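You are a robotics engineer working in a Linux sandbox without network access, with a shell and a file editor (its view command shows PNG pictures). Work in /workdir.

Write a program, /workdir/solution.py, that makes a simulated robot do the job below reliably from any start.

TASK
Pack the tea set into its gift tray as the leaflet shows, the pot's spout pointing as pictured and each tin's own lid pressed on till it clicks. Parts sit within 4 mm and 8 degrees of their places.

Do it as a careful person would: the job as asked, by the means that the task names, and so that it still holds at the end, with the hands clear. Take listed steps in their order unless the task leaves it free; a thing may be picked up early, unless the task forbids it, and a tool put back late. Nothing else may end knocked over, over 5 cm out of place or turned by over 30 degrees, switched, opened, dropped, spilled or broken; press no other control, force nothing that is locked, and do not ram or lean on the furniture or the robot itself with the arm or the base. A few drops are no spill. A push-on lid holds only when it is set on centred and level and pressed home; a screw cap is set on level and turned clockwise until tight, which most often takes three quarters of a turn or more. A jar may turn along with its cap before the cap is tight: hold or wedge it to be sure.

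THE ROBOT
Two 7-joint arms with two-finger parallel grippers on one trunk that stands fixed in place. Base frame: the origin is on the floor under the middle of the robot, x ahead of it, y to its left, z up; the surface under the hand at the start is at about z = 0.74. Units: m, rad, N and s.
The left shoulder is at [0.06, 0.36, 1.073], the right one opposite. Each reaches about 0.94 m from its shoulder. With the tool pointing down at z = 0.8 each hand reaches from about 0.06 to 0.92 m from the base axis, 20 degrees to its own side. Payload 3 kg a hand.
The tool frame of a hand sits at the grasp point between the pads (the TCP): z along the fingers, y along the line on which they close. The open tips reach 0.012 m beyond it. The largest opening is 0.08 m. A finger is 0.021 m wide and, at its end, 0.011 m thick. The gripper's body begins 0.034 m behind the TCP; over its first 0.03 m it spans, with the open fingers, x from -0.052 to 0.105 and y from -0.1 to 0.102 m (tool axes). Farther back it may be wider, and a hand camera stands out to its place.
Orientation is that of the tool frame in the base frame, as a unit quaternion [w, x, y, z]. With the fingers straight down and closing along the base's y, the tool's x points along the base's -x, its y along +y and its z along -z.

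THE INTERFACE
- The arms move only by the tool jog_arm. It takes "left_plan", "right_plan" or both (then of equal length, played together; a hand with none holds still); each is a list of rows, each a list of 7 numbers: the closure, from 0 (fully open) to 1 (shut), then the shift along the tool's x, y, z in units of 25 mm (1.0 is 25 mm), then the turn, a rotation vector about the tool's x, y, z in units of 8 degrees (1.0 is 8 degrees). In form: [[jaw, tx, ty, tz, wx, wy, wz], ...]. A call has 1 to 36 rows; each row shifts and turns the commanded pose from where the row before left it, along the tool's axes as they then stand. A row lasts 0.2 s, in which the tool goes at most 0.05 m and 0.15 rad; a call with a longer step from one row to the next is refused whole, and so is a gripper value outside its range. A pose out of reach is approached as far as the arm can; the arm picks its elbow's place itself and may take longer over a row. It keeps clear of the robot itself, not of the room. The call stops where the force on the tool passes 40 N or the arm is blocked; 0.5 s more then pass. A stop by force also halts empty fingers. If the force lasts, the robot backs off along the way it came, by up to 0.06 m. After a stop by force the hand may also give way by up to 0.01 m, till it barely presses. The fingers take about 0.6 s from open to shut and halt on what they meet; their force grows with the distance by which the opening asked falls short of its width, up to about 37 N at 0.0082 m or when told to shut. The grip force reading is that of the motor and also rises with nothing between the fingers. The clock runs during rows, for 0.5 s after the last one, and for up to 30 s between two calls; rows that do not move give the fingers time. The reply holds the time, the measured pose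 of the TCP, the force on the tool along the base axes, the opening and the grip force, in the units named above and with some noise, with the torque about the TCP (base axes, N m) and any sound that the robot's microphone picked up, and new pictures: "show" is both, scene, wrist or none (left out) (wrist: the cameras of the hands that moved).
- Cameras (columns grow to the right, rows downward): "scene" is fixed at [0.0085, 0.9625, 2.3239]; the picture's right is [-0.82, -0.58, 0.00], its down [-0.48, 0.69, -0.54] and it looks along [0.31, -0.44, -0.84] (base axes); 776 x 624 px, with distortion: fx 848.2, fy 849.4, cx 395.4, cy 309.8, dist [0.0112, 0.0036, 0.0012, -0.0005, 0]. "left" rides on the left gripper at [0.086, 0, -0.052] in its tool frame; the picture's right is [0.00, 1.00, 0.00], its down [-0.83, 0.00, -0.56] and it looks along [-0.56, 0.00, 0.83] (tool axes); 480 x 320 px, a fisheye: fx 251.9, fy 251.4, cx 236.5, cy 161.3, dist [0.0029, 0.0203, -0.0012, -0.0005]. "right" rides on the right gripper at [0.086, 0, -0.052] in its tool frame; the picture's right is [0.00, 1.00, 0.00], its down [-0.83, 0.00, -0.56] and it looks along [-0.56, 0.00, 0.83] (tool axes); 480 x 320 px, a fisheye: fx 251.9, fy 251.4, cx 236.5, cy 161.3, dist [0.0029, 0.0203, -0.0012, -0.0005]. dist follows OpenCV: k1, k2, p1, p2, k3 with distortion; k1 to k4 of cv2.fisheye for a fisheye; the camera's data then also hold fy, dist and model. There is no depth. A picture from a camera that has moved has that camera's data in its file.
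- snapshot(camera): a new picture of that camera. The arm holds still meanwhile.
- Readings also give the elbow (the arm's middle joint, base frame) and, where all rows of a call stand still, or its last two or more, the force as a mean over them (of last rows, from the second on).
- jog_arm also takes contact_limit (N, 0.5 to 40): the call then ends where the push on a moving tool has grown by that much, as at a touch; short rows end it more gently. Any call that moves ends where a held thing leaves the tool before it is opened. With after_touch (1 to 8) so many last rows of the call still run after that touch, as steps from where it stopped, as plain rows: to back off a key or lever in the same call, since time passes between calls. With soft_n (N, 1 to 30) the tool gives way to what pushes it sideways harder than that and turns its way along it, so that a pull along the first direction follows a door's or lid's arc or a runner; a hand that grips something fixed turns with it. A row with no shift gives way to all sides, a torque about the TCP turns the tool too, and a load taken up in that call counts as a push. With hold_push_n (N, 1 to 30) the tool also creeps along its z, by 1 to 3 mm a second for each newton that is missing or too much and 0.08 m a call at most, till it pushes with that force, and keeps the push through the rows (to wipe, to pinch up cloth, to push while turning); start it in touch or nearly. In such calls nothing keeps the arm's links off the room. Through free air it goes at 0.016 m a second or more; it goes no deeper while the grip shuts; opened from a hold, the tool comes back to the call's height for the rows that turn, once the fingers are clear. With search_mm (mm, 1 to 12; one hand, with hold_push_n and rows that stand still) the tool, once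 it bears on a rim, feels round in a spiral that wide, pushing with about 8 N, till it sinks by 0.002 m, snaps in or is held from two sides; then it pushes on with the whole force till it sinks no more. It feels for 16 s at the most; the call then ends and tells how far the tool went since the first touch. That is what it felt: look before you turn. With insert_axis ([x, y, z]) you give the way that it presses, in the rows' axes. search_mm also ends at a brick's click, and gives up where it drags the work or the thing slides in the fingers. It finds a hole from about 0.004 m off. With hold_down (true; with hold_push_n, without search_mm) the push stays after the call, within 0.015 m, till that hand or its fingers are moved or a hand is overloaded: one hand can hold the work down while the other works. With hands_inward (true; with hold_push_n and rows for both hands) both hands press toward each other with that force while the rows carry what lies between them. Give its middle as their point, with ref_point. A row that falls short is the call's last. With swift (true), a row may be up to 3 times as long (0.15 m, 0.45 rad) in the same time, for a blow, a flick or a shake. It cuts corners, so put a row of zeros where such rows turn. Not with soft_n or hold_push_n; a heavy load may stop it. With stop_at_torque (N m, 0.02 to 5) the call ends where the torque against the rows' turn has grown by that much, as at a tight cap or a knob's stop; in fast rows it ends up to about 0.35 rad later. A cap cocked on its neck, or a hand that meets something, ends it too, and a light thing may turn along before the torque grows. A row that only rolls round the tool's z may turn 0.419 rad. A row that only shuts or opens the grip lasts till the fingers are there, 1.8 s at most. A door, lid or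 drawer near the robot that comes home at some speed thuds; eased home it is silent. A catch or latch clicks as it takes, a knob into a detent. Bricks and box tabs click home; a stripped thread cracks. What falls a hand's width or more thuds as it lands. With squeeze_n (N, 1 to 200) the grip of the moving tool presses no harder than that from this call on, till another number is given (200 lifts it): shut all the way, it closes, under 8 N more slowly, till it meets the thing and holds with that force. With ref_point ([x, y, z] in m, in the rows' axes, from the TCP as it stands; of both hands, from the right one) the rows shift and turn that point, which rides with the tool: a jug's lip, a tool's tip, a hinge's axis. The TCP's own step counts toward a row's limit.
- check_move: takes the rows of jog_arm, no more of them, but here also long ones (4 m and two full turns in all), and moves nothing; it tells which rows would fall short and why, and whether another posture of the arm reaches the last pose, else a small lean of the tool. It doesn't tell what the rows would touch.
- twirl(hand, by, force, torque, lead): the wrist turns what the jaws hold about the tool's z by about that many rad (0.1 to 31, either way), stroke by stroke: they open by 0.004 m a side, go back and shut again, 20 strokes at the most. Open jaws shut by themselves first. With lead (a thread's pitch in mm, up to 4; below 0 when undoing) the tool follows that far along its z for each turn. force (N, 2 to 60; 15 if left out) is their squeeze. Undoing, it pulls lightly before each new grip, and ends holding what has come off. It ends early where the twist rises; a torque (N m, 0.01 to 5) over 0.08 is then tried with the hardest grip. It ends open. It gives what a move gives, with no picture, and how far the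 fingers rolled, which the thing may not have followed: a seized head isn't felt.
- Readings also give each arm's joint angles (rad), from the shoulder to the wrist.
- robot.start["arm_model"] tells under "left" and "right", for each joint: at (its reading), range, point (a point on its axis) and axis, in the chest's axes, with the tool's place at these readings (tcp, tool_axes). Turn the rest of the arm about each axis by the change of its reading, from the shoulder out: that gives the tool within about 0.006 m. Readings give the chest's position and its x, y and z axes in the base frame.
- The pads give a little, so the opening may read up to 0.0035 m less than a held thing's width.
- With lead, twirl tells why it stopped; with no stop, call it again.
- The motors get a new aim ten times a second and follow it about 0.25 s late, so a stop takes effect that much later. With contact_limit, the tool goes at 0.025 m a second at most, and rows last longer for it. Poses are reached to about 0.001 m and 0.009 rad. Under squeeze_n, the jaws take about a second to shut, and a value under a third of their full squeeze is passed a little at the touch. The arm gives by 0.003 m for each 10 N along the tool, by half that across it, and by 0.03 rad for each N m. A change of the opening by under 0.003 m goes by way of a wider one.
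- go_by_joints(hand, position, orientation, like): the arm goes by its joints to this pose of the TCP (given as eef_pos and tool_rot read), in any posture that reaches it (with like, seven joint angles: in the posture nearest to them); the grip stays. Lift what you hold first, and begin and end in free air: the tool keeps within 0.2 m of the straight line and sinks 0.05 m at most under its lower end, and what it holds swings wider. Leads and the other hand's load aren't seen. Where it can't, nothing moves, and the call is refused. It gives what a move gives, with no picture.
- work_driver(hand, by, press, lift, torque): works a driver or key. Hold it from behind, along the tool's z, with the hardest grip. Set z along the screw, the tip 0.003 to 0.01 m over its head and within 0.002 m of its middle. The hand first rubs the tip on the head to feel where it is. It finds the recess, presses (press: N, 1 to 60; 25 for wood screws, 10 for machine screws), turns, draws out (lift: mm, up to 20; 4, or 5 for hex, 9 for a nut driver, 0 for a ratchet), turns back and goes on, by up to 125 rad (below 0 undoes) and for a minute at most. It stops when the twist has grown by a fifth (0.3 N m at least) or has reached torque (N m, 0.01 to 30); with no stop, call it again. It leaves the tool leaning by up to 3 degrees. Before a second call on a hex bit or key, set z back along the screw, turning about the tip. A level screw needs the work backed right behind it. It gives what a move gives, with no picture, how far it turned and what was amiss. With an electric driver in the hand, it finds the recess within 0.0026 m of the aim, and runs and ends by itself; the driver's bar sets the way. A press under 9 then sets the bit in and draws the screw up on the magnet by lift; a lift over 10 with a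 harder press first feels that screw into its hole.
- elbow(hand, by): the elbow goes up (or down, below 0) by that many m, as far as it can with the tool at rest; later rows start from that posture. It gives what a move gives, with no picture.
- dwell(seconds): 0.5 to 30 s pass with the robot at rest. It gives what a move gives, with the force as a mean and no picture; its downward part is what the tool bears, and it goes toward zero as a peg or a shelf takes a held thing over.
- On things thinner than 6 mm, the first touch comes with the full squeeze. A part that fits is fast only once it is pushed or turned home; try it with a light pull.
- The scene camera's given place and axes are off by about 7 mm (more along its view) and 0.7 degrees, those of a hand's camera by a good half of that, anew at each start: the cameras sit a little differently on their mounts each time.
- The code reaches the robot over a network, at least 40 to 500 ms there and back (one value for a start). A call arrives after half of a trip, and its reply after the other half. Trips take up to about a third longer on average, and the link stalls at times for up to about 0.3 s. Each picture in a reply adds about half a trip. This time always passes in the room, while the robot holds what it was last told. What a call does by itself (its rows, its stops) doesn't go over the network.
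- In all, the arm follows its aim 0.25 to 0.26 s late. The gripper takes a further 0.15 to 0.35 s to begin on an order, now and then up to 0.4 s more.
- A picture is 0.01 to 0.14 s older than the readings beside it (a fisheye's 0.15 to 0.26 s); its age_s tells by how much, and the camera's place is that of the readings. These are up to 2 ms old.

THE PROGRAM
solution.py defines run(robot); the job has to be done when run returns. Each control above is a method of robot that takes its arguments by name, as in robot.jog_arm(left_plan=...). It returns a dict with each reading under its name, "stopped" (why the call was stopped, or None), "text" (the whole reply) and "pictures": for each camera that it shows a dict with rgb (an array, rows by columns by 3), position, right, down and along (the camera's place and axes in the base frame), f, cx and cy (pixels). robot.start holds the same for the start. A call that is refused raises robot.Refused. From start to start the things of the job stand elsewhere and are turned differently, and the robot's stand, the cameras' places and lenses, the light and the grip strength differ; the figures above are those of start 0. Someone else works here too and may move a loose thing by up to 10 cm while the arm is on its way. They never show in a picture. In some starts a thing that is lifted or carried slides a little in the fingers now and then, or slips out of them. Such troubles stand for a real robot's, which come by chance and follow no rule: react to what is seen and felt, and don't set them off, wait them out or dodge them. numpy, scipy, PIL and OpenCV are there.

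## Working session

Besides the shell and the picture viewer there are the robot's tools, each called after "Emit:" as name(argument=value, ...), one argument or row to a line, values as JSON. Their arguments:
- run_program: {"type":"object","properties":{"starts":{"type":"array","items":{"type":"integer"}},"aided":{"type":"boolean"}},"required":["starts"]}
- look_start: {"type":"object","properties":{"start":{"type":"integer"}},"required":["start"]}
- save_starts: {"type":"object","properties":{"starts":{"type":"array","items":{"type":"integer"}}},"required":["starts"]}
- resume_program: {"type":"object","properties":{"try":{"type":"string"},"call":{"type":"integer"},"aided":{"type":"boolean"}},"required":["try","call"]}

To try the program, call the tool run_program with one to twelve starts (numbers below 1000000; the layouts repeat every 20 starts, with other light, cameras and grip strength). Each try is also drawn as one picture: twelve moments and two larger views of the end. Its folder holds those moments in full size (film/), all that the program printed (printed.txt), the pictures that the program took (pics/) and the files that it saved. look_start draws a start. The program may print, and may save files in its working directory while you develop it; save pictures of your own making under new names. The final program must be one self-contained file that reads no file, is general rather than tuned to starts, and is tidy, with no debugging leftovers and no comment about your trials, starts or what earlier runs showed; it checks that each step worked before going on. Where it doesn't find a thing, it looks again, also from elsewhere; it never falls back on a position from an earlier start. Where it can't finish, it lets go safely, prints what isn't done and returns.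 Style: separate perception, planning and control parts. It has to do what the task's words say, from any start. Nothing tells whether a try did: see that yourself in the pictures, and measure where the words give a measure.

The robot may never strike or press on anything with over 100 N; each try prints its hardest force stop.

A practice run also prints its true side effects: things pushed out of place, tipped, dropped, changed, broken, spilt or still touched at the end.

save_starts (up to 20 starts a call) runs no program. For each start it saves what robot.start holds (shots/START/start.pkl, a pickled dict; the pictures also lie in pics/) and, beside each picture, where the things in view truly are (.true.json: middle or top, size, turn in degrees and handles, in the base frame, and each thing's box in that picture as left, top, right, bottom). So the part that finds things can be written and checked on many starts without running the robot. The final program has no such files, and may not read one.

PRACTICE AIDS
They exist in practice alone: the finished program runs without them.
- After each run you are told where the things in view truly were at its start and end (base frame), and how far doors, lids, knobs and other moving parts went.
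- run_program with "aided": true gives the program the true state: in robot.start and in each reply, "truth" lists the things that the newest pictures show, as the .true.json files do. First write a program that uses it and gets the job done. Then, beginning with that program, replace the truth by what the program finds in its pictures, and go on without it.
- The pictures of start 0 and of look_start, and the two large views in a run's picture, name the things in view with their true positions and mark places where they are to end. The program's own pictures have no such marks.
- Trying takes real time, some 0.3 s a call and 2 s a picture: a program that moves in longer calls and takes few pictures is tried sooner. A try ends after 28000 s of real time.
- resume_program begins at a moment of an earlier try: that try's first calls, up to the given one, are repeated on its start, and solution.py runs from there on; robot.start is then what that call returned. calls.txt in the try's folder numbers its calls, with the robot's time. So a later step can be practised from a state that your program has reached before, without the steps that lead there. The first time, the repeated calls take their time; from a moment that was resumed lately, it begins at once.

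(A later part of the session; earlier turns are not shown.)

View /workdir/v/sc0.png

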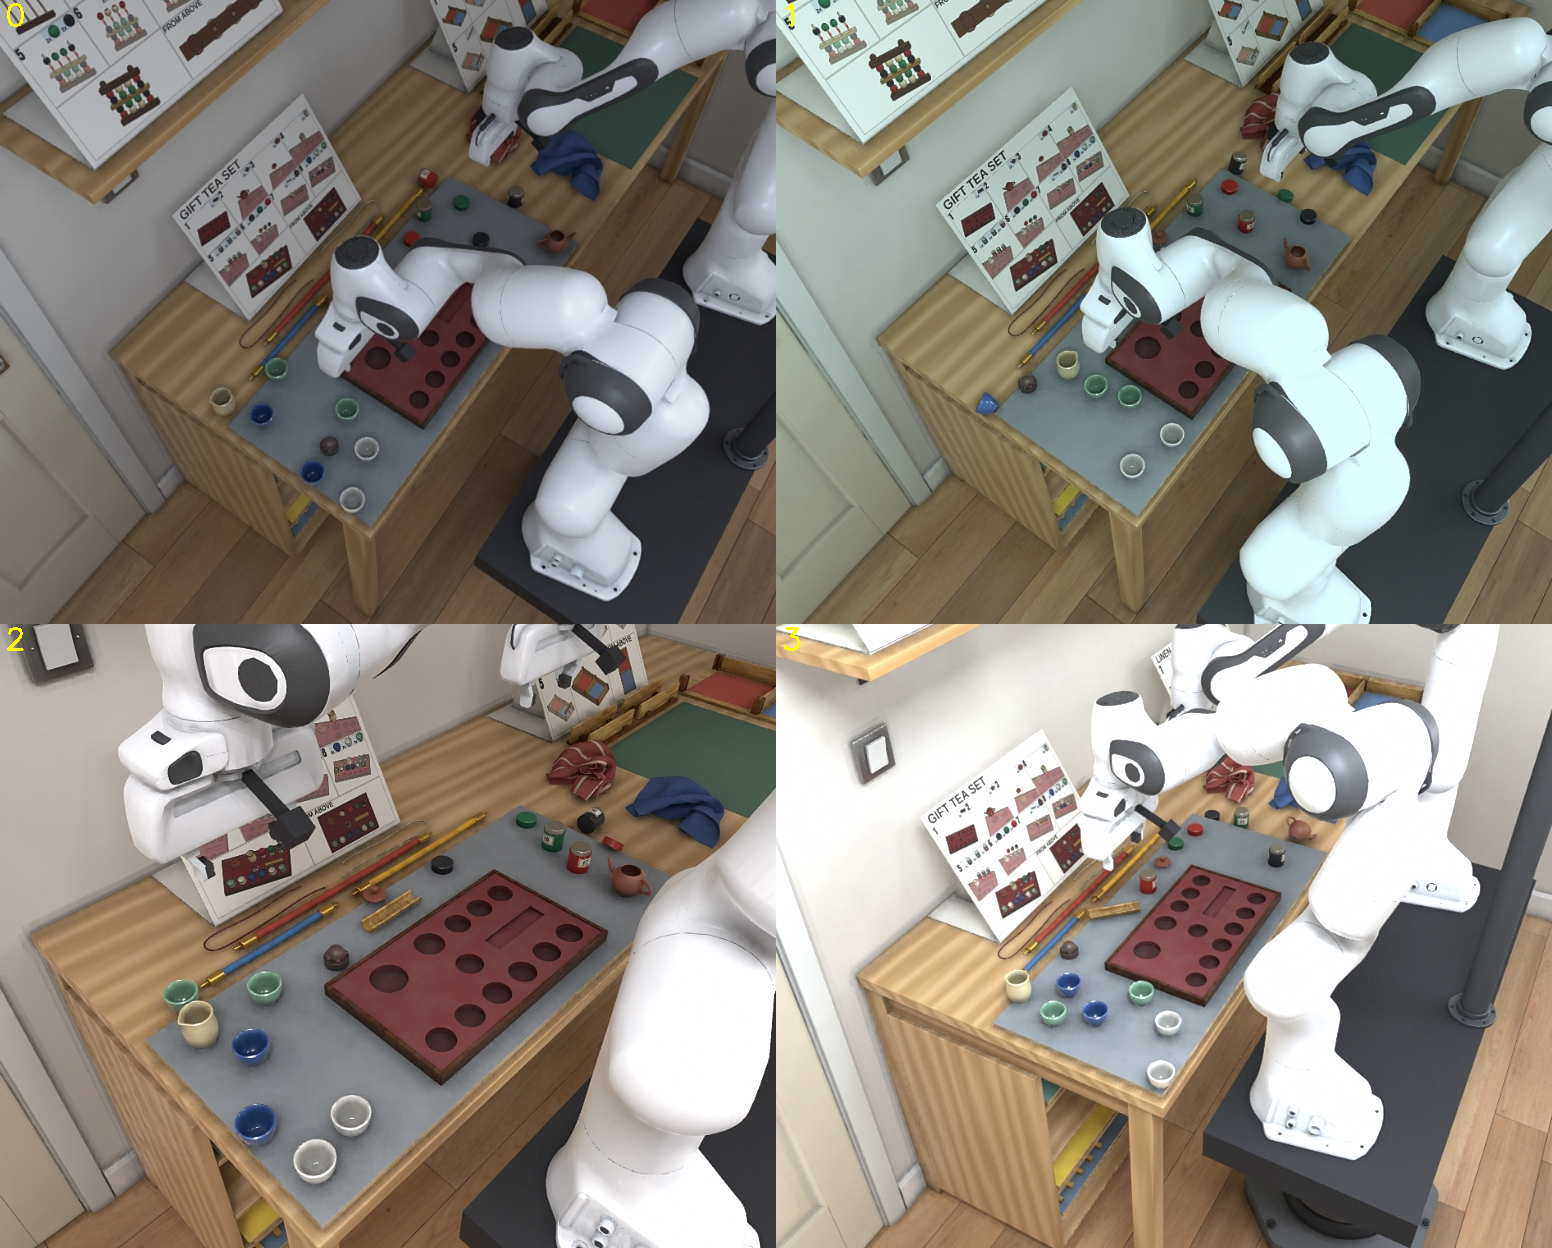

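View /workdir/v/sc4.png

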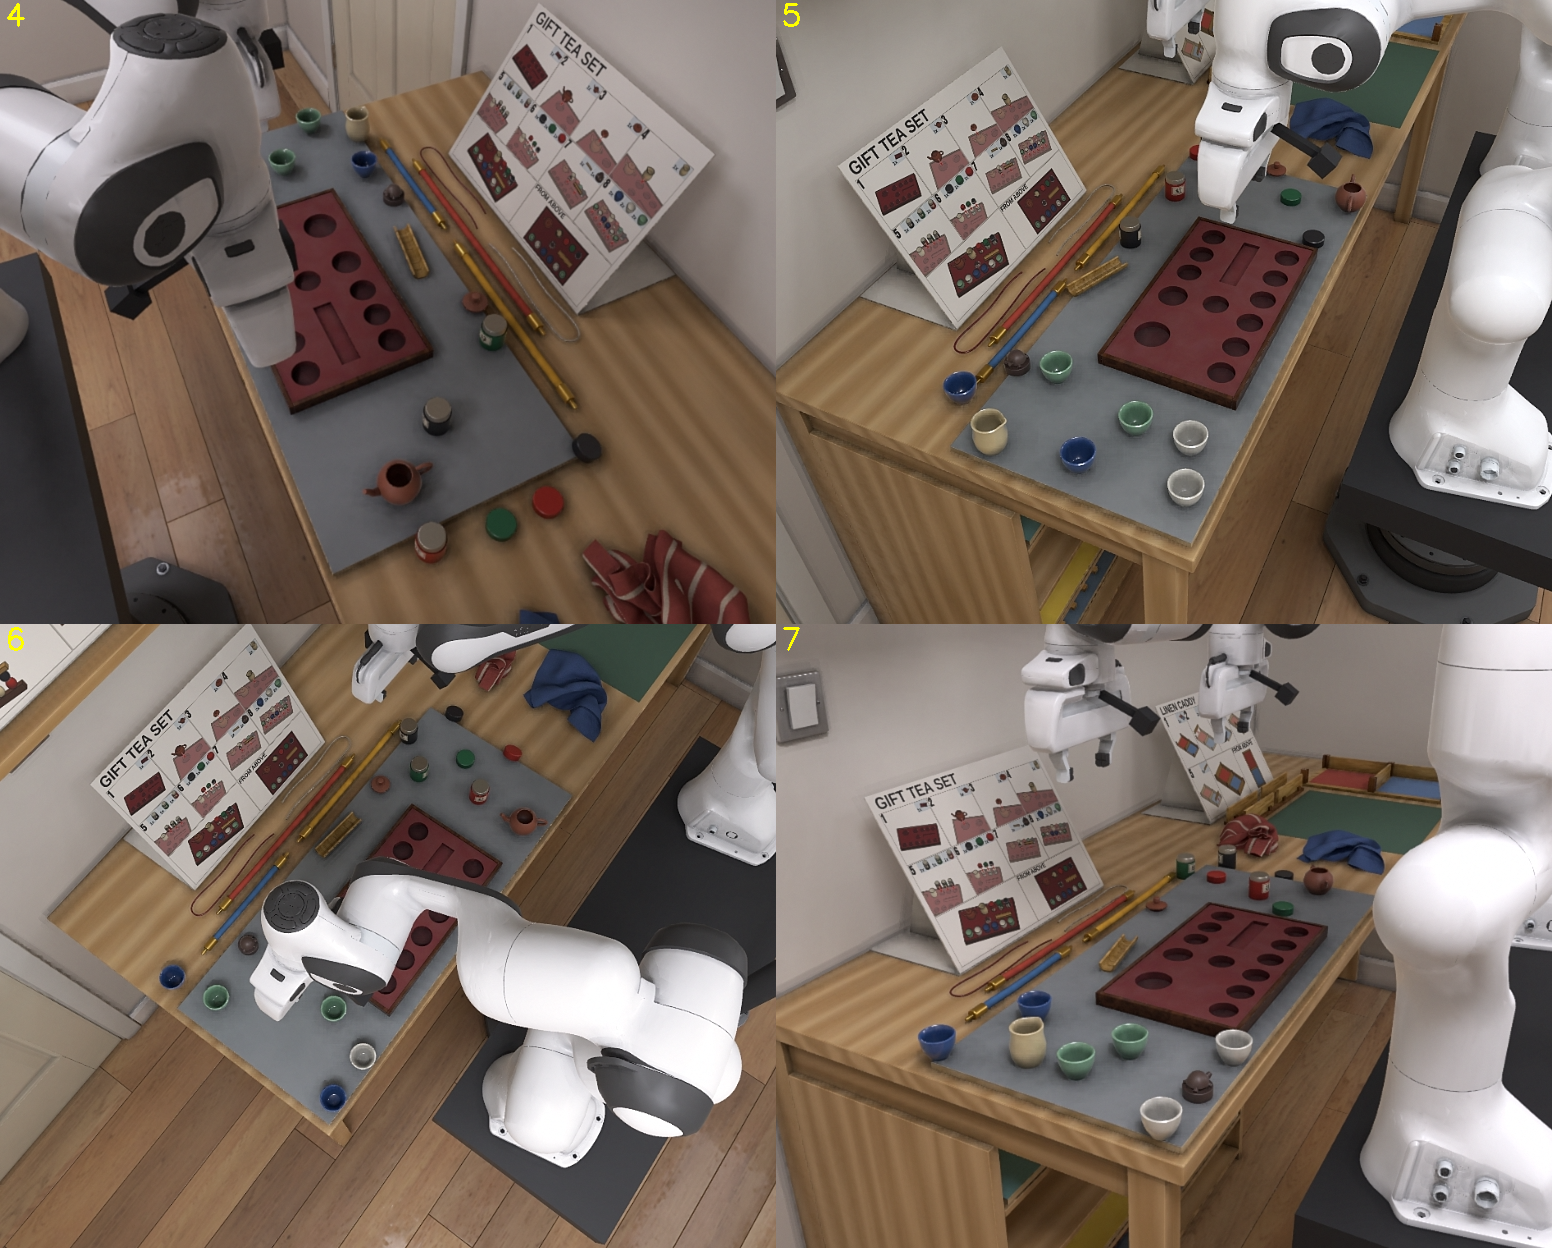

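View /workdir/v/sc8.png

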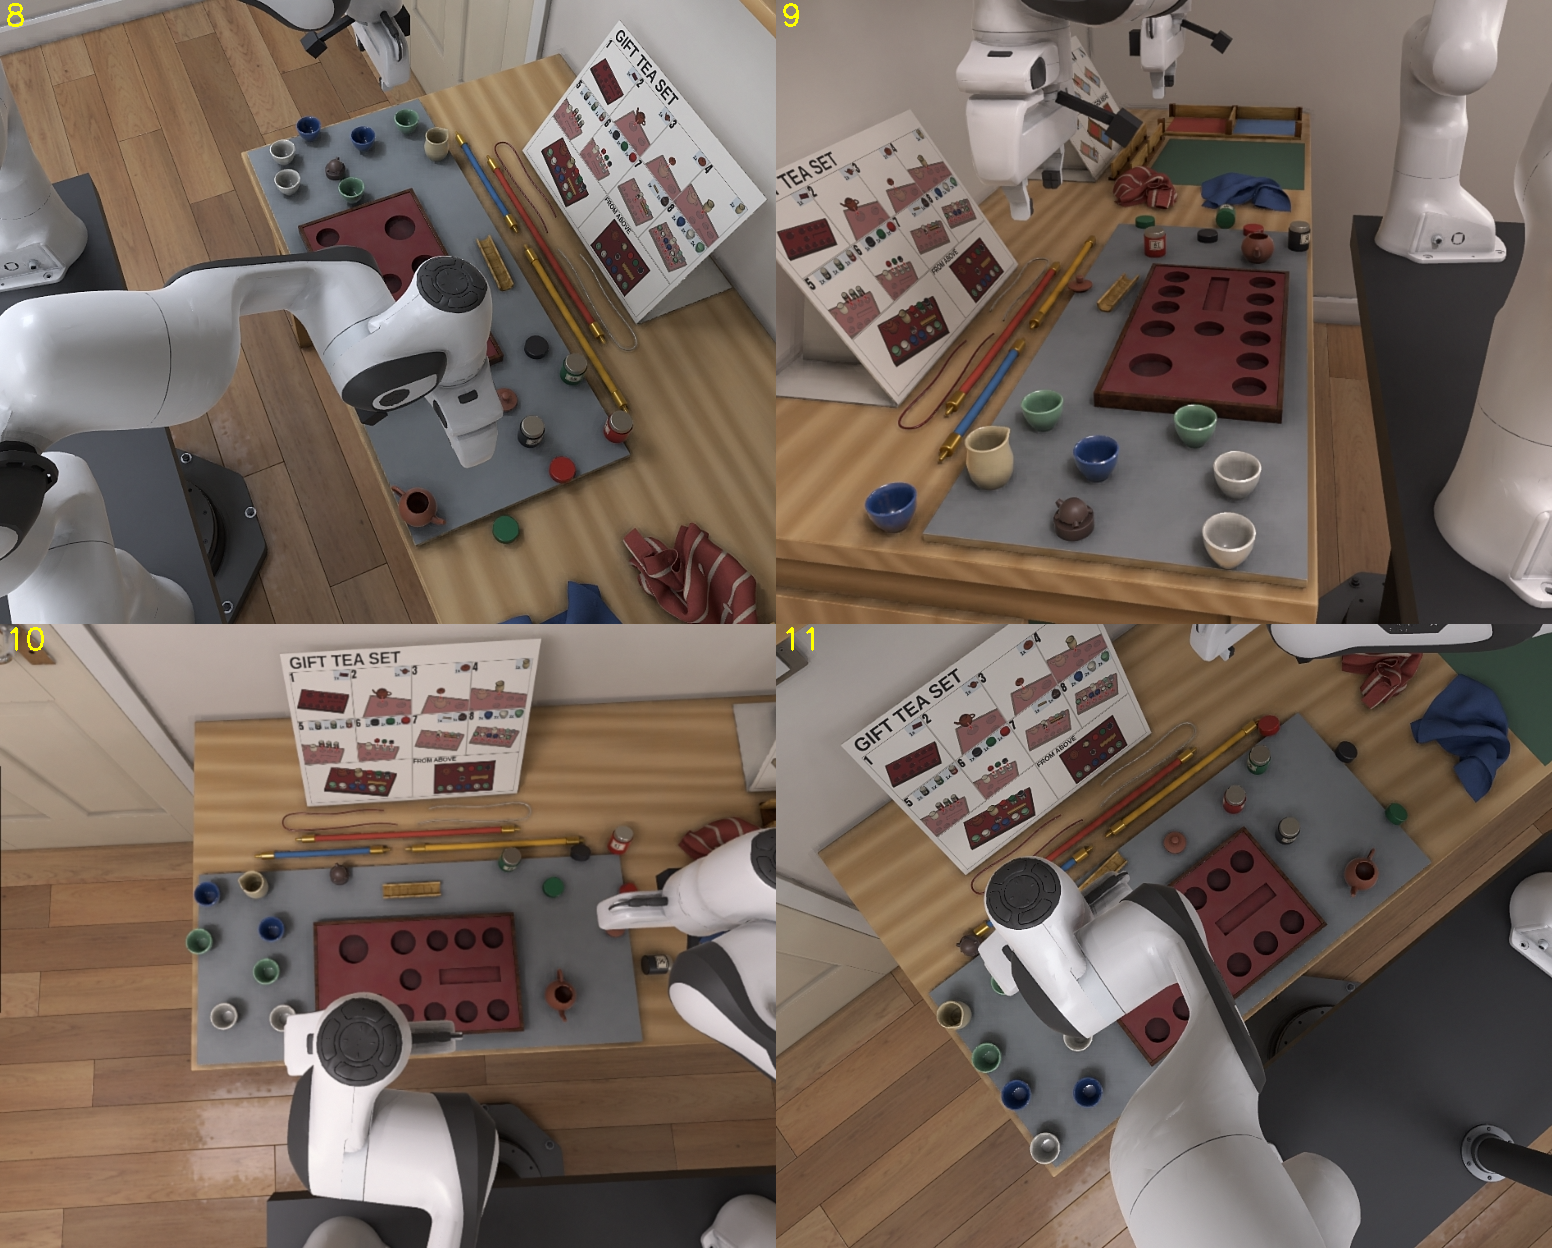

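View /workdir/v/sc12.png

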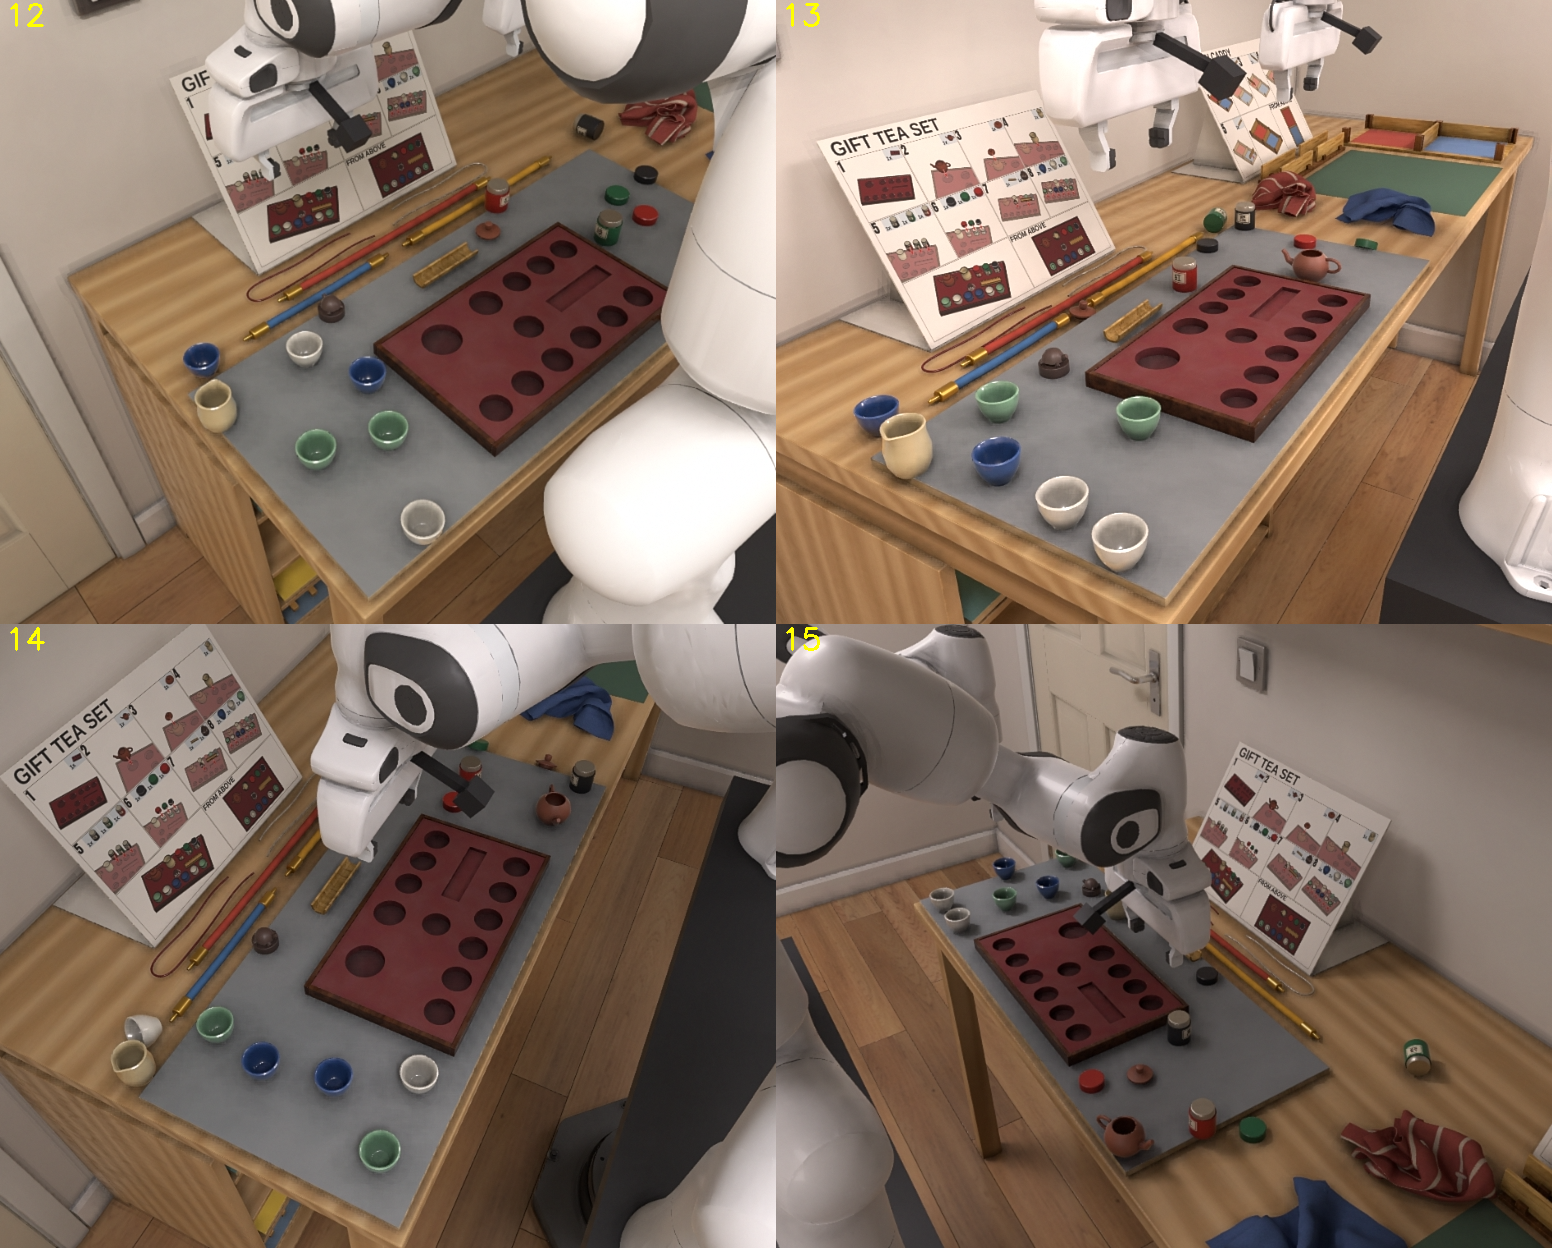

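View /workdir/v/sc16.png

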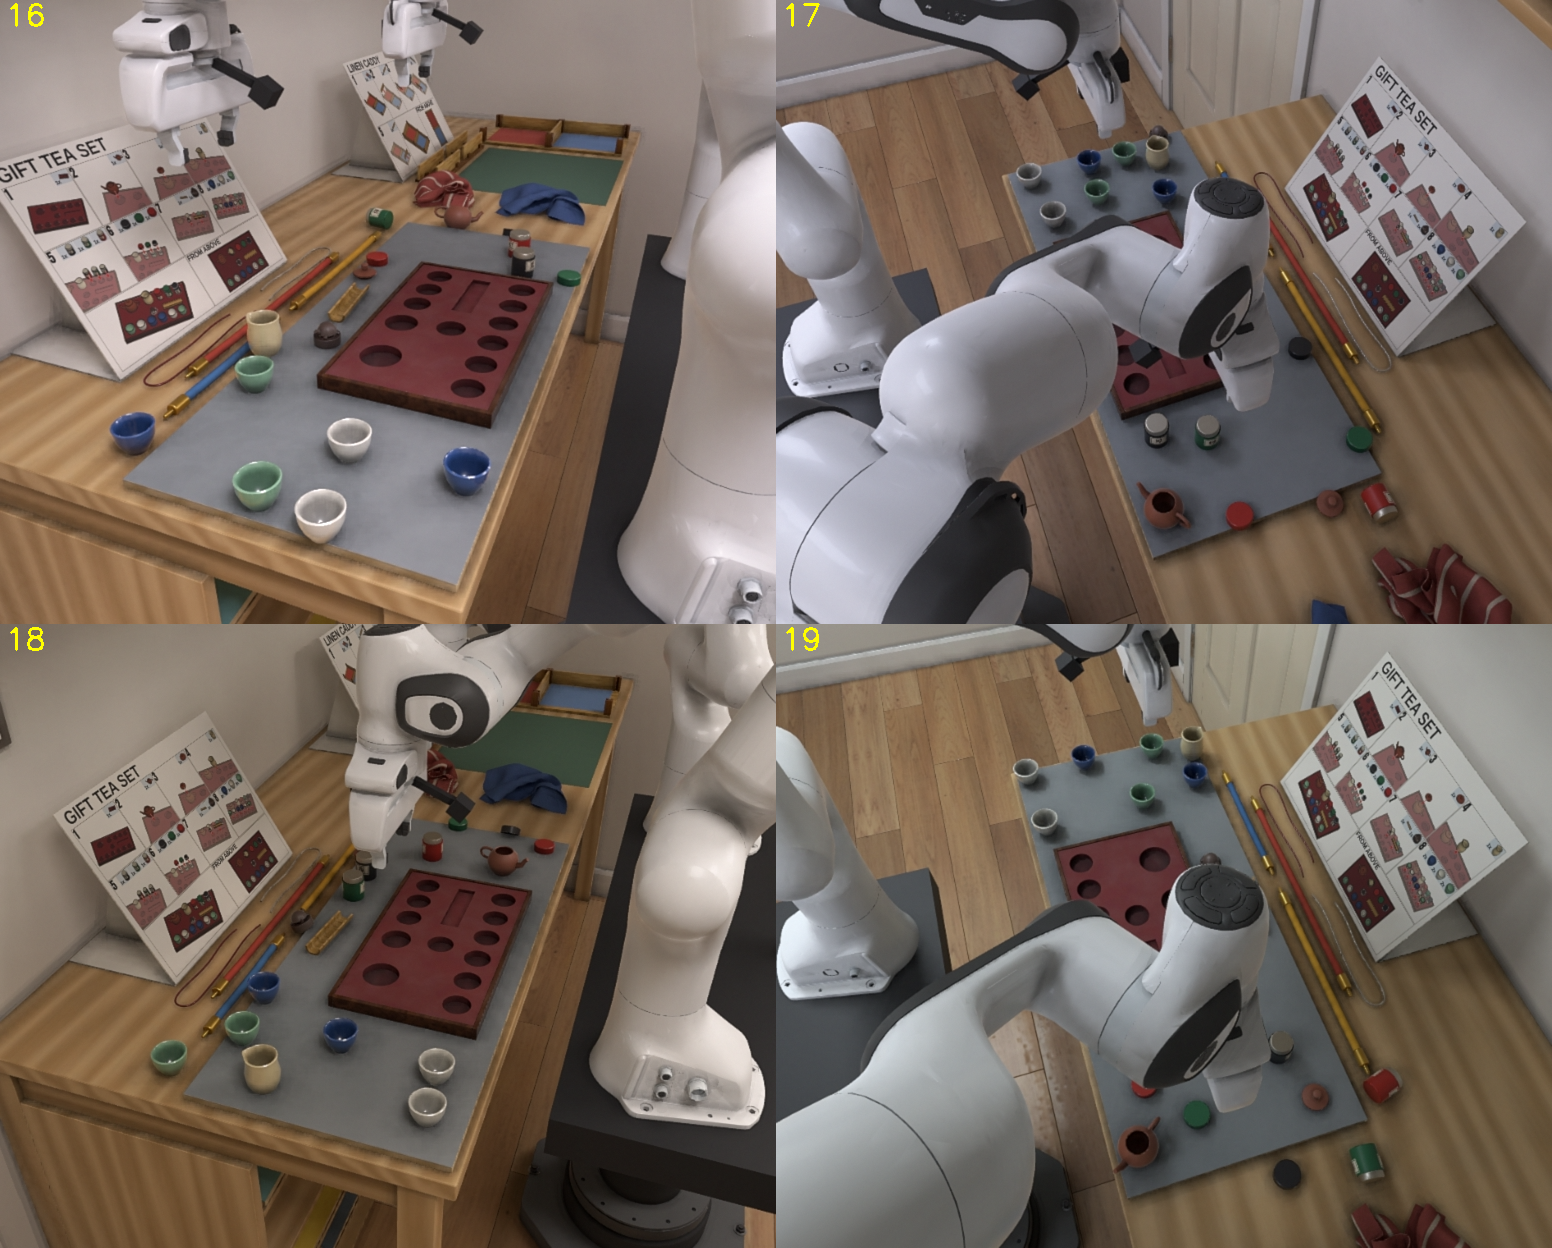

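```bash
cd /workdir; cat > geo.py <<'EOF'
import numpy as np, cv2, json, pickle
from scipy.spatial.transform import Rotation as Rot
def rays(p, uv):
    uv=np.asarray(uv,float).reshape(-1,1,2)
    K=np.array([[p['f'],0,p['cx']],[0,p['fy'],p['cy']],[0,0,1]])
    d=np.array(p['dist'],float)
    n=(cv2.fisheye.undistortPoints(uv,K,d) if p['model']=='fisheye' else cv2.undistortPoints(uv,K,d)).reshape(-1,2)
    R=np.array([p['right'],p['down'],p['along']])
    v=np.c_[n,np.ones(len(n))]@R
    return v/np.linalg.norm(v,axis=1,keepdims=True)
def onplane(p,uv,z):
    v=rays(p,uv); o=np.array(p['position'])
    return o+v*((z-o[2])/v[:,2])[:,None]
def proj(p,X):
    X=np.asarray(X,float); R=np.array([p['right'],p['down'],p['along']])
    c=(X-np.array(p['position']))@R.T
    d=p['dist']
    if p['model']=='fisheye':
        r=np.hypot(c[...,0],c[...,1])+1e-12; t=np.arctan2(r,c[...,2]); t2=t*t
        s=t*(1+t2*(d[0]+t2*(d[1]+t2*(d[2]+t2*d[3]))))/r
        x,y=c[...,0]*s,c[...,1]*s
    else:
        a,b=c[...,0]/c[...,2],c[...,1]/c[...,2]; r2=a*a+b*b
        k=1+r2*(d[0]+r2*(d[1]+r2*d[4]))
        x=a*k+2*d[2]*a*b+d[3]*(r2+2*a*a); y=b*k+d[2]*(r2+2*b*b)+2*d[3]*a*b
    return np.stack([p['f']*x+p['cx'],p['fy']*y+p['cy']],-1)
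def rect(p,o,ex,ey,w,h):
    j,i=np.meshgrid(np.arange(w),np.arange(h))
    X=np.asarray(o)+j[...,None]*np.asarray(ex)+i[...,None]*np.asarray(ey)
    uv=proj(p,X).astype(np.float32)
    return cv2.remap(p['rgb'],uv[...,0],uv[...,1],cv2.INTER_CUBIC)
def start(i): return pickle.load(open(f'/workdir/shots/{i}/start.pkl','rb'))
def save(n,rgb): cv2.imwrite(f'/workdir/v/{n}.png',rgb[...,::-1])
EOF
python3 -c "
from geo import *
s=start(10); p=s['scene']
print(onplane(p,[[306,805-624],[520,794-624]],0.745))
print(p['position'])
s=start(0); p=s['scene']
print(onplane(p,[[248,319],[360,201]],0.745))
for z in (.9,.93,.96,.99): print(z,onplane(p,[[173,215],[303,94]],z))
print(onplane(p,[[423,428],[343,378],[469,283]],0.775))
"
```

```text
Traceback (most recent call last):
  File "<string>", line 3, in <module>
    s=start(10); p=s['scene']
                   ~^^^^^^^^^
KeyError: 'scene'
```

```bash
cd /workdir; python3 -c "
from geo import *
s=start(0); print(s.keys())
"
```

```text
dict_keys(['stopped', 'text', 'clock', 'left_eef_pos', 'left_tool_rot', 'left_force', 'left_torque', 'left_grip_width', 'left_grasp_force', 'left_joint angles', 'left_elbow', 'right_eef_pos', 'right_tool_rot', 'right_force', 'right_torque', 'right_grip_width', 'right_grasp_force', 'right_joint angles', 'right_elbow', 'chest position', 'chest axes', 'pictures', 'arm_model'])
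```

```bash
cd /workdir; python3 -c "
from geo import *
s=start(10); p=s['pictures']['scene']
print(onplane(p,[[306,805-624],[520,794-624]],0.745))
print(p['position'])
s=start(0); p=s['pictures']['scene']
print(onplane(p,[[248,319],[360,201]],0.745))
for z in (.9,.93,.96,.99): print(z,onplane(p,[[173,215],[303,94]],z))
print(onplane(p,[[423,428],[343,378],[469,283]],0.775))
for i in range(20):
    s=start(i); print(i,s['left_eef_pos'],s['right_eef_pos'],s['left_tool_rot'],s['right_tool_rot'],s['chest position'],s['pictures']['left']['f'],s['pictures']['left']['rgb'].shape,s['pictures']['left']['model'],s['arm_model']['left']['point'][0], s['pictures']['left']['rgb'].mean((0,1)).round())
"
```

```text
[[ 0.90068542  0.40855928  0.745     ]
 [ 0.89707675 -0.01954975  0.745     ]]
[0.4346 0.2594 1.8466]
[[ 0.84863986  0.33246862  0.745     ]
 [ 0.84736456 -0.08070365  0.745     ]]
0.9 [[ 1.07100291  0.28502726  0.9       ]
 [ 1.07390091 -0.16723282  0.9       ]]
0.93 [[ 1.04861715  0.29930086  0.93      ]
 [ 1.05145409 -0.1434306   0.93      ]]
0.96 [[ 1.02623138  0.31357447  0.96      ]
 [ 1.02900727 -0.11962838  0.96      ]]
0.99 [[ 1.00384562  0.32784807  0.99      ]
 [ 1.00656045 -0.09582616  0.99      ]]
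[[ 0.37947779  0.33968289  0.775     ]
 [ 0.57800294  0.34151105  0.775     ]
 [ 0.49301495 -0.01002531  0.775     ]]
0 [0.5083, 0.3683, 1.0061] [0.564, -0.1914, 1.0031] [0.0, 0.0, 1.0, 0.0] [0.0, 0.0, 1.0, 0.0] [-0.0, -0.0, 1.073] 251.9 (320, 480, 3) fisheye [0.06, 0.36, 0.0] [92. 81. 77.]
1 [0.5181, 0.214, 1.0225] [0.5013, -0.312, 0.9928] [0.0, 0.0, 1.0, 0.0] [0.0, 0.0, 1.0, 0.0] [-0.0002, 0.0001, 1.073] 251.9 (320, 480, 3) fisheye [0.06, 0.36, 0.0] [122. 101.  84.]
2 [0.4812, 0.4971, 1.0692] [0.5121, -0.0754, 1.054] [0.0, 0.0, 1.0, 0.0] [0.0, 0.0, 1.0, 0.0] [-0.0, 0.0, 1.073] 251.9 (320, 480, 3) fisheye [0.06, 0.36, 0.0] [114. 100.  90.]
3 [0.4652, 0.2219, 1.0444] [0.5565, -0.2191, 1.0041] [0.0, 0.0, 1.0, 0.0] [0.0, 0.0, 1.0, 0.0] [0.0001, 0.0, 1.0731] 251.9 (320, 480, 3) fisheye [0.06, 0.36, 0.0] [96. 81. 71.]
4 [0.5196, 0.3098, 1.0459] [0.4087, -0.0397, 1.076] [0.0, 0.0, 1.0, 0.0] [0.0, 0.0, 1.0, 0.0] [0.0001, 0.0001, 1.0729] 251.9 (320, 480, 3) fisheye [0.06, 0.36, 0.0] [97. 82. 78.]
5 [0.3631, 0.3895, 1.0858] [0.6276, -0.019, 1.0574] [0.0, 0.0, 1.0, 0.0] [0.0, 0.0, 1.0, 0.0] [0.0001, 0.0002, 1.0729] 251.9 (320, 480, 3) fisheye [0.06, 0.36, 0.0] [108.  90.  77.]
6 [0.4377, 0.4498, 1.015] [0.6353, -0.0363, 1.0624] [0.0, 0.0, 1.0, 0.0] [0.0, 0.0, 1.0, 0.0] [0.0, 0.0002, 1.0732] 251.9 (320, 480, 3) fisheye [0.06, 0.36, 0.0] [121. 109. 101.]
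7 [0.5914, 0.1942, 1.085] [0.5406, -0.1785, 1.0692] [0.0, 0.0, 1.0, 0.0] [0.0, 0.0, 1.0, 0.0] [0.0001, -0.0, 1.073] 251.9 (320, 480, 3) fisheye [0.06, 0.36, 0.0] [104.  89.  79.]
8 [0.6514, 0.2165, 1.074] [0.5213, -0.3261, 1.0182] [0.0, 0.0, 1.0, 0.0] [0.0, 0.0, 1.0, 0.0] [-0.0001, 0.0001, 1.073] 251.9 (320, 480, 3) fisheye [0.06, 0.36, 0.0] [114. 101.  94.]
9 [0.5459, 0.2535, 1.0225] [0.5061, -0.2643, 1.0324] [0.0, 0.0, 1.0, 0.0] [0.0, 0.0, 1.0, 0.0] [-0.0001, 0.0001, 1.0731] 251.9 (320, 480, 3) fisheye [0.06, 0.36, 0.0] [130. 104.  89.]
10 [0.433, 0.2816, 1.0896] [0.582, -0.1306, 1.0308] [0.0, 0.0, 1.0, 0.0] [0.0, 0.0, 1.0, 0.0] [-0.0001, 0.0, 1.073] 251.9 (320, 480, 3) fisheye [0.06, 0.36, 0.0] [127. 105.  94.]
11 [0.4811, 0.3154, 0.9972] [0.6599, -0.1386, 1.0421] [0.0, 0.0, 1.0, 0.0] [0.0, 0.0, 1.0, 0.0] [0.0001, -0.0001, 1.073] 251.9 (320, 480, 3) fisheye [0.06, 0.36, 0.0] [115.  97.  89.]
12 [0.5985, 0.3063, 1.0322] [0.6071, -0.1059, 1.0317] [0.0, 0.0, 1.0, 0.0] [0.0, 0.0, 1.0, 0.0] [0.0001, -0.0001, 1.073] 251.9 (320, 480, 3) fisheye [0.06, 0.36, 0.0] [145. 123. 107.]
13 [0.458, 0.417, 1.058] [0.4837, -0.0344, 1.0406] [0.0, 0.0, 1.0, 0.0] [0.0, 0.0, 1.0, 0.0] [0.0002, 0.0001, 1.073] 251.9 (320, 480, 3) fisheye [0.06, 0.36, 0.0] [139. 108.  95.]
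14 [0.5074, 0.1779, 1.059] [0.5746, -0.1825, 1.0563] [0.0, 0.0, 1.0, 0.0] [0.0, 0.0, 1.0, 0.0] [0.0001, 0.0, 1.073] 251.9 (320, 480, 3) fisheye [0.06, 0.36, 0.0] [107.  86.  75.]
15 [0.495, 0.2437, 1.0298] [0.5306, -0.2397, 1.0149] [0.0, 0.0, 1.0, 0.0] [0.0, 0.0, 1.0, 0.0] [0.0002, 0.0001, 1.073] 251.9 (320, 480, 3) fisheye [0.06, 0.36, 0.0] [113.  99.  91.]
16 [0.6652, 0.1977, 1.0306] [0.5601, -0.2385, 1.0561] [0.0, 0.0, 1.0, 0.0] [0.0, 0.0, 1.0, 0.0] [0.0001, -0.0001, 1.0731] 251.9 (320, 480, 3) fisheye [0.06, 0.36, 0.0] [139. 118. 104.]
17 [0.4656, 0.3789, 1.0949] [0.4824, -0.0526, 1.0275] [0.0, 0.0, 1.0, 0.0] [0.0, 0.0, 1.0, 0.0] [-0.0002, 0.0001, 1.073] 251.9 (320, 480, 3) fisheye [0.06, 0.36, 0.0] [119. 101.  97.]
18 [0.4375, 0.3078, 0.9923] [0.4834, -0.0405, 1.0125] [0.0, 0.0, 1.0, 0.0] [0.0, 0.0, 1.0, 0.0] [-0.0001, 0.0002, 1.0729] 251.9 (320, 480, 3) fisheye [0.06, 0.36, 0.0] [91. 77. 69.]
19 [0.5498, 0.4272, 1.0834] [0.4816, -0.0586, 1.0132] [0.0, 0.0, 1.0, 0.0] [0.0, 0.0, 1.0, 0.0] [0.0001, -0.0001, 1.0731] 251.9 (320, 480, 3) fisheye [0.06, 0.36, 0.0] [111.  93.  81.]
```

```bash
cd /workdir; cat > ctl_explore.py <<'EOF'
import numpy as np, pickle, time
from scipy.spatial.transform import Rotation as Rot
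DOWN=np.array([[-1.,0,0],[0,1,0],[0,0,-1]])
def Rz(a): return Rot.from_euler('z',a,degrees=True).as_matrix()
def Ry(a): return Rot.from_euler('y',a,degrees=True).as_matrix()
def Rx(a): return Rot.from_euler('x',a,degrees=True).as_matrix()
CAM=np.array([0.086,0,-0.052])
class H:
    def __init__(s,robot):
        s.r=robot; s.last=robot.start; s.jaw={'left':0.,'right':0.}; s.log=[]
    def pose(s,h):
        q=s.last[h+'_tool_rot']
        return np.array(s.last[h+'_eef_pos']),Rot.from_quat([q[1],q[2],q[3],q[0]]).as_matrix()
    def rows(s,h,way,step=0.04,astep=0.13,jaw=None):
        p,R=s.pose(h); rows=[]
        if jaw is not None: s.jaw[h]=jaw
        for p1,R1 in way:
            p1=np.array(p1,float); w=Rot.from_matrix(R.T@R1).as_rotvec()
            n=max(1,int(np.ceil(max(np.linalg.norm(p1-p)/step,np.linalg.norm(w)/astep))))
            d=(p1-p)/n
            for i in range(n):
                rows.append([s.jaw[h],*(R.T@d/0.025),*(w/n/np.radians(8))])
                R=R@Rot.from_rotvec(w/n).as_matrix()
            p=p1
        return [[float(x) for x in r] for r in rows]
    def move(s,h,p,R,step=0.04,jaw=None,tag='',**kw):
        rows=s.rows(h,[(p,R)],step,jaw=jaw)
        s.last=s.r.jog_arm(**{h+'_plan':rows},**kw)
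        p2,R2=s.pose(h)
        print(tag,h,'t',s.last['clock'],'err',((p2-p)*1000).round(1),np.degrees(Rot.from_matrix(R2@R.T).as_rotvec()).round(2),s.last['stopped'],'F',s.last[h+'_force'],'w',s.last[h+'_grip_width'],'q',s.last[h+'_joint angles'])
        return s.last
    def snap(s,h,tag=''):
        r=s.r.snapshot(camera=h); r['tag']=tag; r['hand']=h; r['pose']=s.pose(h); s.log.append(r); return r
    def dump(s): pickle.dump(s.log,open('log.pkl','wb'))
EOF
cat ctl_explore.py > solution.py; cat >> solution.py <<'EOF'
def run(robot):
    h=H(robot)
    print(robot.start.get('truth'))
    h.move('right',[0.45,-0.45,1.05],DOWN)
    R=Ry(-23)@DOWN
    n=np.array([-0.84,0,0.54]); up=np.array([0.54,0,0.84])
    for v,ys in ((0.21,(0.26,0.125,-0.01)),(0.13,(-0.01,0.125,0.26)),(0.06,(0.23,0.03))):
        for y in ys:
            c=np.array([0.848,y,0.745])+up*v+n*0.17
            h.move('left',c-R@CAM,R)
            r=h.snap('left','leaf')
    print(r['text'], r.keys())
    R=Ry(34)@DOWN
    for y in (0.0,0.15,0.3,0.5):
        c=np.array([0.5,y,1.08])
        h.move('left',c-R@CAM,R)
        h.snap('left','top')
    h.move('left',[0.4,0.55,1.05],DOWN)
    for y in (-0.3,-0.1,0.1):
        c=np.array([0.55,y,1.08])
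        h.move('right',c-R@CAM,R)
        h.snap('right','top')
    print(h.last['text'])
    h.dump()
EOF
```

```text
(no output)
```

Emit:
run_program(
  starts=[0],
  aided=true,
)

```text
start 0: the program ran to its end; ended at 36 s after 32 calls; force stops 0; side effects: none; picture: runs/002_start0/film.png
truly, at the start (base frame, m): green tasting cup middle [0.704, 0.416, 0.769], turned -173.0 degrees; white tasting cup middle [0.407, 0.551, 0.769], turned -54.0 degrees; blue tasting cup middle [0.661, 0.514, 0.769], turned -26.0 degrees; blue tasting cup middle [0.502, 0.552, 0.769], turned 169.0 degrees; white tasting cup middle [0.446, 0.452, 0.769], turned 158.0 degrees; green tasting cup middle [0.529, 0.406, 0.769], turned 156.0 degrees; small clay pot middle [0.396, -0.211, 0.774], turned 50.0 degrees; small clay pot lid middle [0.709, 0.204, 0.764], turned -5.0 degrees; cream sharing jug middle [0.749, 0.534, 0.766], turned -127.0 degrees; small red tin middle [0.753, -0.211, 0.759], turned 91.0 degrees; small green tin middle [0.694, -0.114, 0.774], turned 150.0 degrees; small black tin middle [0.543, -0.283, 0.762], turned -68.0 degrees; bamboo leaf scoop middle [0.688, 0.111, 0.759], turned -91.0 degrees; clay tortoise middle [0.516, 0.484, 0.768], turned 176.0 degrees; red tin lid middle [0.675, -0.036, 0.759], turned -147.0 degrees; green tin lid middle [0.64, -0.194, 0.759], turned 29.0 degrees
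truly, at the end (base frame, m): green tasting cup middle [0.704, 0.416, 0.769], turned -173.0 degrees; white tasting cup middle [0.407, 0.551, 0.769], turned -54.0 degrees; blue tasting cup middle [0.661, 0.514, 0.769], turned -26.0 degrees; blue tasting cup middle [0.502, 0.552, 0.769], turned 169.0 degrees; white tasting cup middle [0.446, 0.452, 0.769], turned 158.0 degrees; green tasting cup middle [0.529, 0.406, 0.769], turned 156.0 degrees; small clay pot middle [0.396, -0.211, 0.774], turned 50.0 degrees; small clay pot lid middle [0.709, 0.204, 0.764], turned -5.0 degrees; cream sharing jug middle [0.749, 0.534, 0.766], turned -127.0 degrees; small red tin middle [0.753, -0.211, 0.759], turned 91.0 degrees; small green tin middle [0.694, -0.114, 0.774], turned 150.0 degrees; small black tin middle [0.543, -0.283, 0.762], turned -68.0 degrees; bamboo leaf scoop middle [0.688, 0.111, 0.759], turned -91.0 degrees; clay tortoise middle [0.516, 0.484, 0.768], turned 176.0 degrees; red tin lid middle [0.675, -0.036, 0.759], turned -147.0 degrees; green tin lid middle [0.64, -0.194, 0.759], turned 29.0 degrees
.34 0.16 0.07] None F [-0.2, 0.6, 0.6] w 0.0799 q [0.199, 0.846, -0.101, 1.279, 0.023, 0.625, 0.131]
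 left t 16.1 err [ 1.2  3.4 -1.5] [-0.14 -0.18  0.09] None F [-0.5, -0.3, 0.0] w 0.0799 q [0.255, 0.829, -0.11, 1.487, 0.012, 0.431, 0.19]
 left t 18.1 err [-1.2 -3.1  2.8] [ 0.04 -0.07  0.36] None F [0.0, 0.7, -0.2] w 0.0799 q [0.534, 1.058, -0.178, 1.051, -0.042, 0.679, 0.506]
taken dict_keys(['stopped', 'text', 'taken', 'truth', 'pictures', 'tag', 'hand', 'pose'])
 left t 20.7 err [-0.3  8.   2.4] [ 0.23  0.08 -0.43] None F [0.0, 0.8, 0.0] w 0.0799 q [0.487, 0.553, 0.058, 1.466, 0.258, 1.644, 0.487]
 left t 22.3 err [-1.3 -6.3 -0.1] [-0.19  0.19  0.18] None F [-0.1, -1.2, -0.1] w 0.0799 q [0.358, 0.367, -0.014, 1.758, 0.199, 1.587, 0.29]
 left t 24.0 err [-0.7  0.8 -2.7] [-0.11 -0.28  0.03] None F [0.3, -0.1, -0.5] w 0.0799 q [0.208, 0.269, -0.119, 1.906, 0.08, 1.557, 0.059]
 left t 25.9 err [3.7 2.4 3.3] [ 0.15 -0.03 -0.29] None F [-1.2, 0.1, 0.2] w 0.0799 q [0.054, 0.326, -0.316, 1.826, -0.058, 1.578, -0.262]
 left t 28.5 err [ 0.8 -4.1 -0.2] [-0.11  0.23  0.11] None F [-0.8, -0.5, -0.2] w 0.0799 q [-0.068, -0.504, -0.41, 2.592, -0.227, 1.035, -0.312]
 right t 30.5 err [1.5 1.2 0.7] [-0.11  0.08  0.03] None F [-0.7, 0.6, -0.9] w 0.0799 q [0.134, 0.421, -0.047, 1.665, 0.065, 1.649, 0.07]
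 right t 33.1 err [-2.8 -4.   1.5] [-0.11 -0.03  0.03] None F [-0.4, -1.0, 0.3] w 0.0799 q [0.316, 0.557, 0.075, 1.459, 0.176, 1.681, 0.363]
 right t 36.1 err [  2.3 -16.7  -1. ] [ 0.22 -0.03 -0.07] None F [0.4, -0.4, -0.2] w 0.0799 q [0.527, 1.131, 0.185, 0.496, 0.199, 1.998, 0.686]
clock: 36.1
left_eef_pos: [0.4007, 0.546, 1.05]
left_tool_rot: [-0.002, -0.001, 1.0, -0.001]
left_force: [-0.5, 1.4, 0.4]
left_torque: [0.0, -0.01, 0.0]
left_grip_width: 0.0799
left_grasp_force: 0.1
left_joint angles: [-0.07, -0.504, -0.41, 2.592, -0.225, 1.035, -0.314]
left_elbow: [-0.0269, 0.384, 1.3858]
right_eef_pos: [0.5945, 0.0833, 0.9878]
right_tool_rot: [-0.292, 0.0, 0.956, 0.002]
right_force: [0.4, -0.4, -0.2]
right_torque: [0.01, 0.01, 0.01]
right_grip_width: 0.0799
right_grasp_force: 0.1
right_joint angles: [0.527, 1.131, 0.185, 0.496, 0.199, 1.998, 0.686]
right_elbow: [0.3288, -0.1861, 1.1339]
right hand out of reach, approached as far as the arm can: row 6 (row 6: the arm is stretched; short by 0.017 m and 0.0 rad)
right joints allow a turn about the tool's z of: [1.396, -4.363]
chest position: [-0.0, -0.0, 1.073]
chest axes: [[1.0, 0.0, 0.0], [0.0, 1.0, 0.0], [0.0, 0.0, 1.0]]
```

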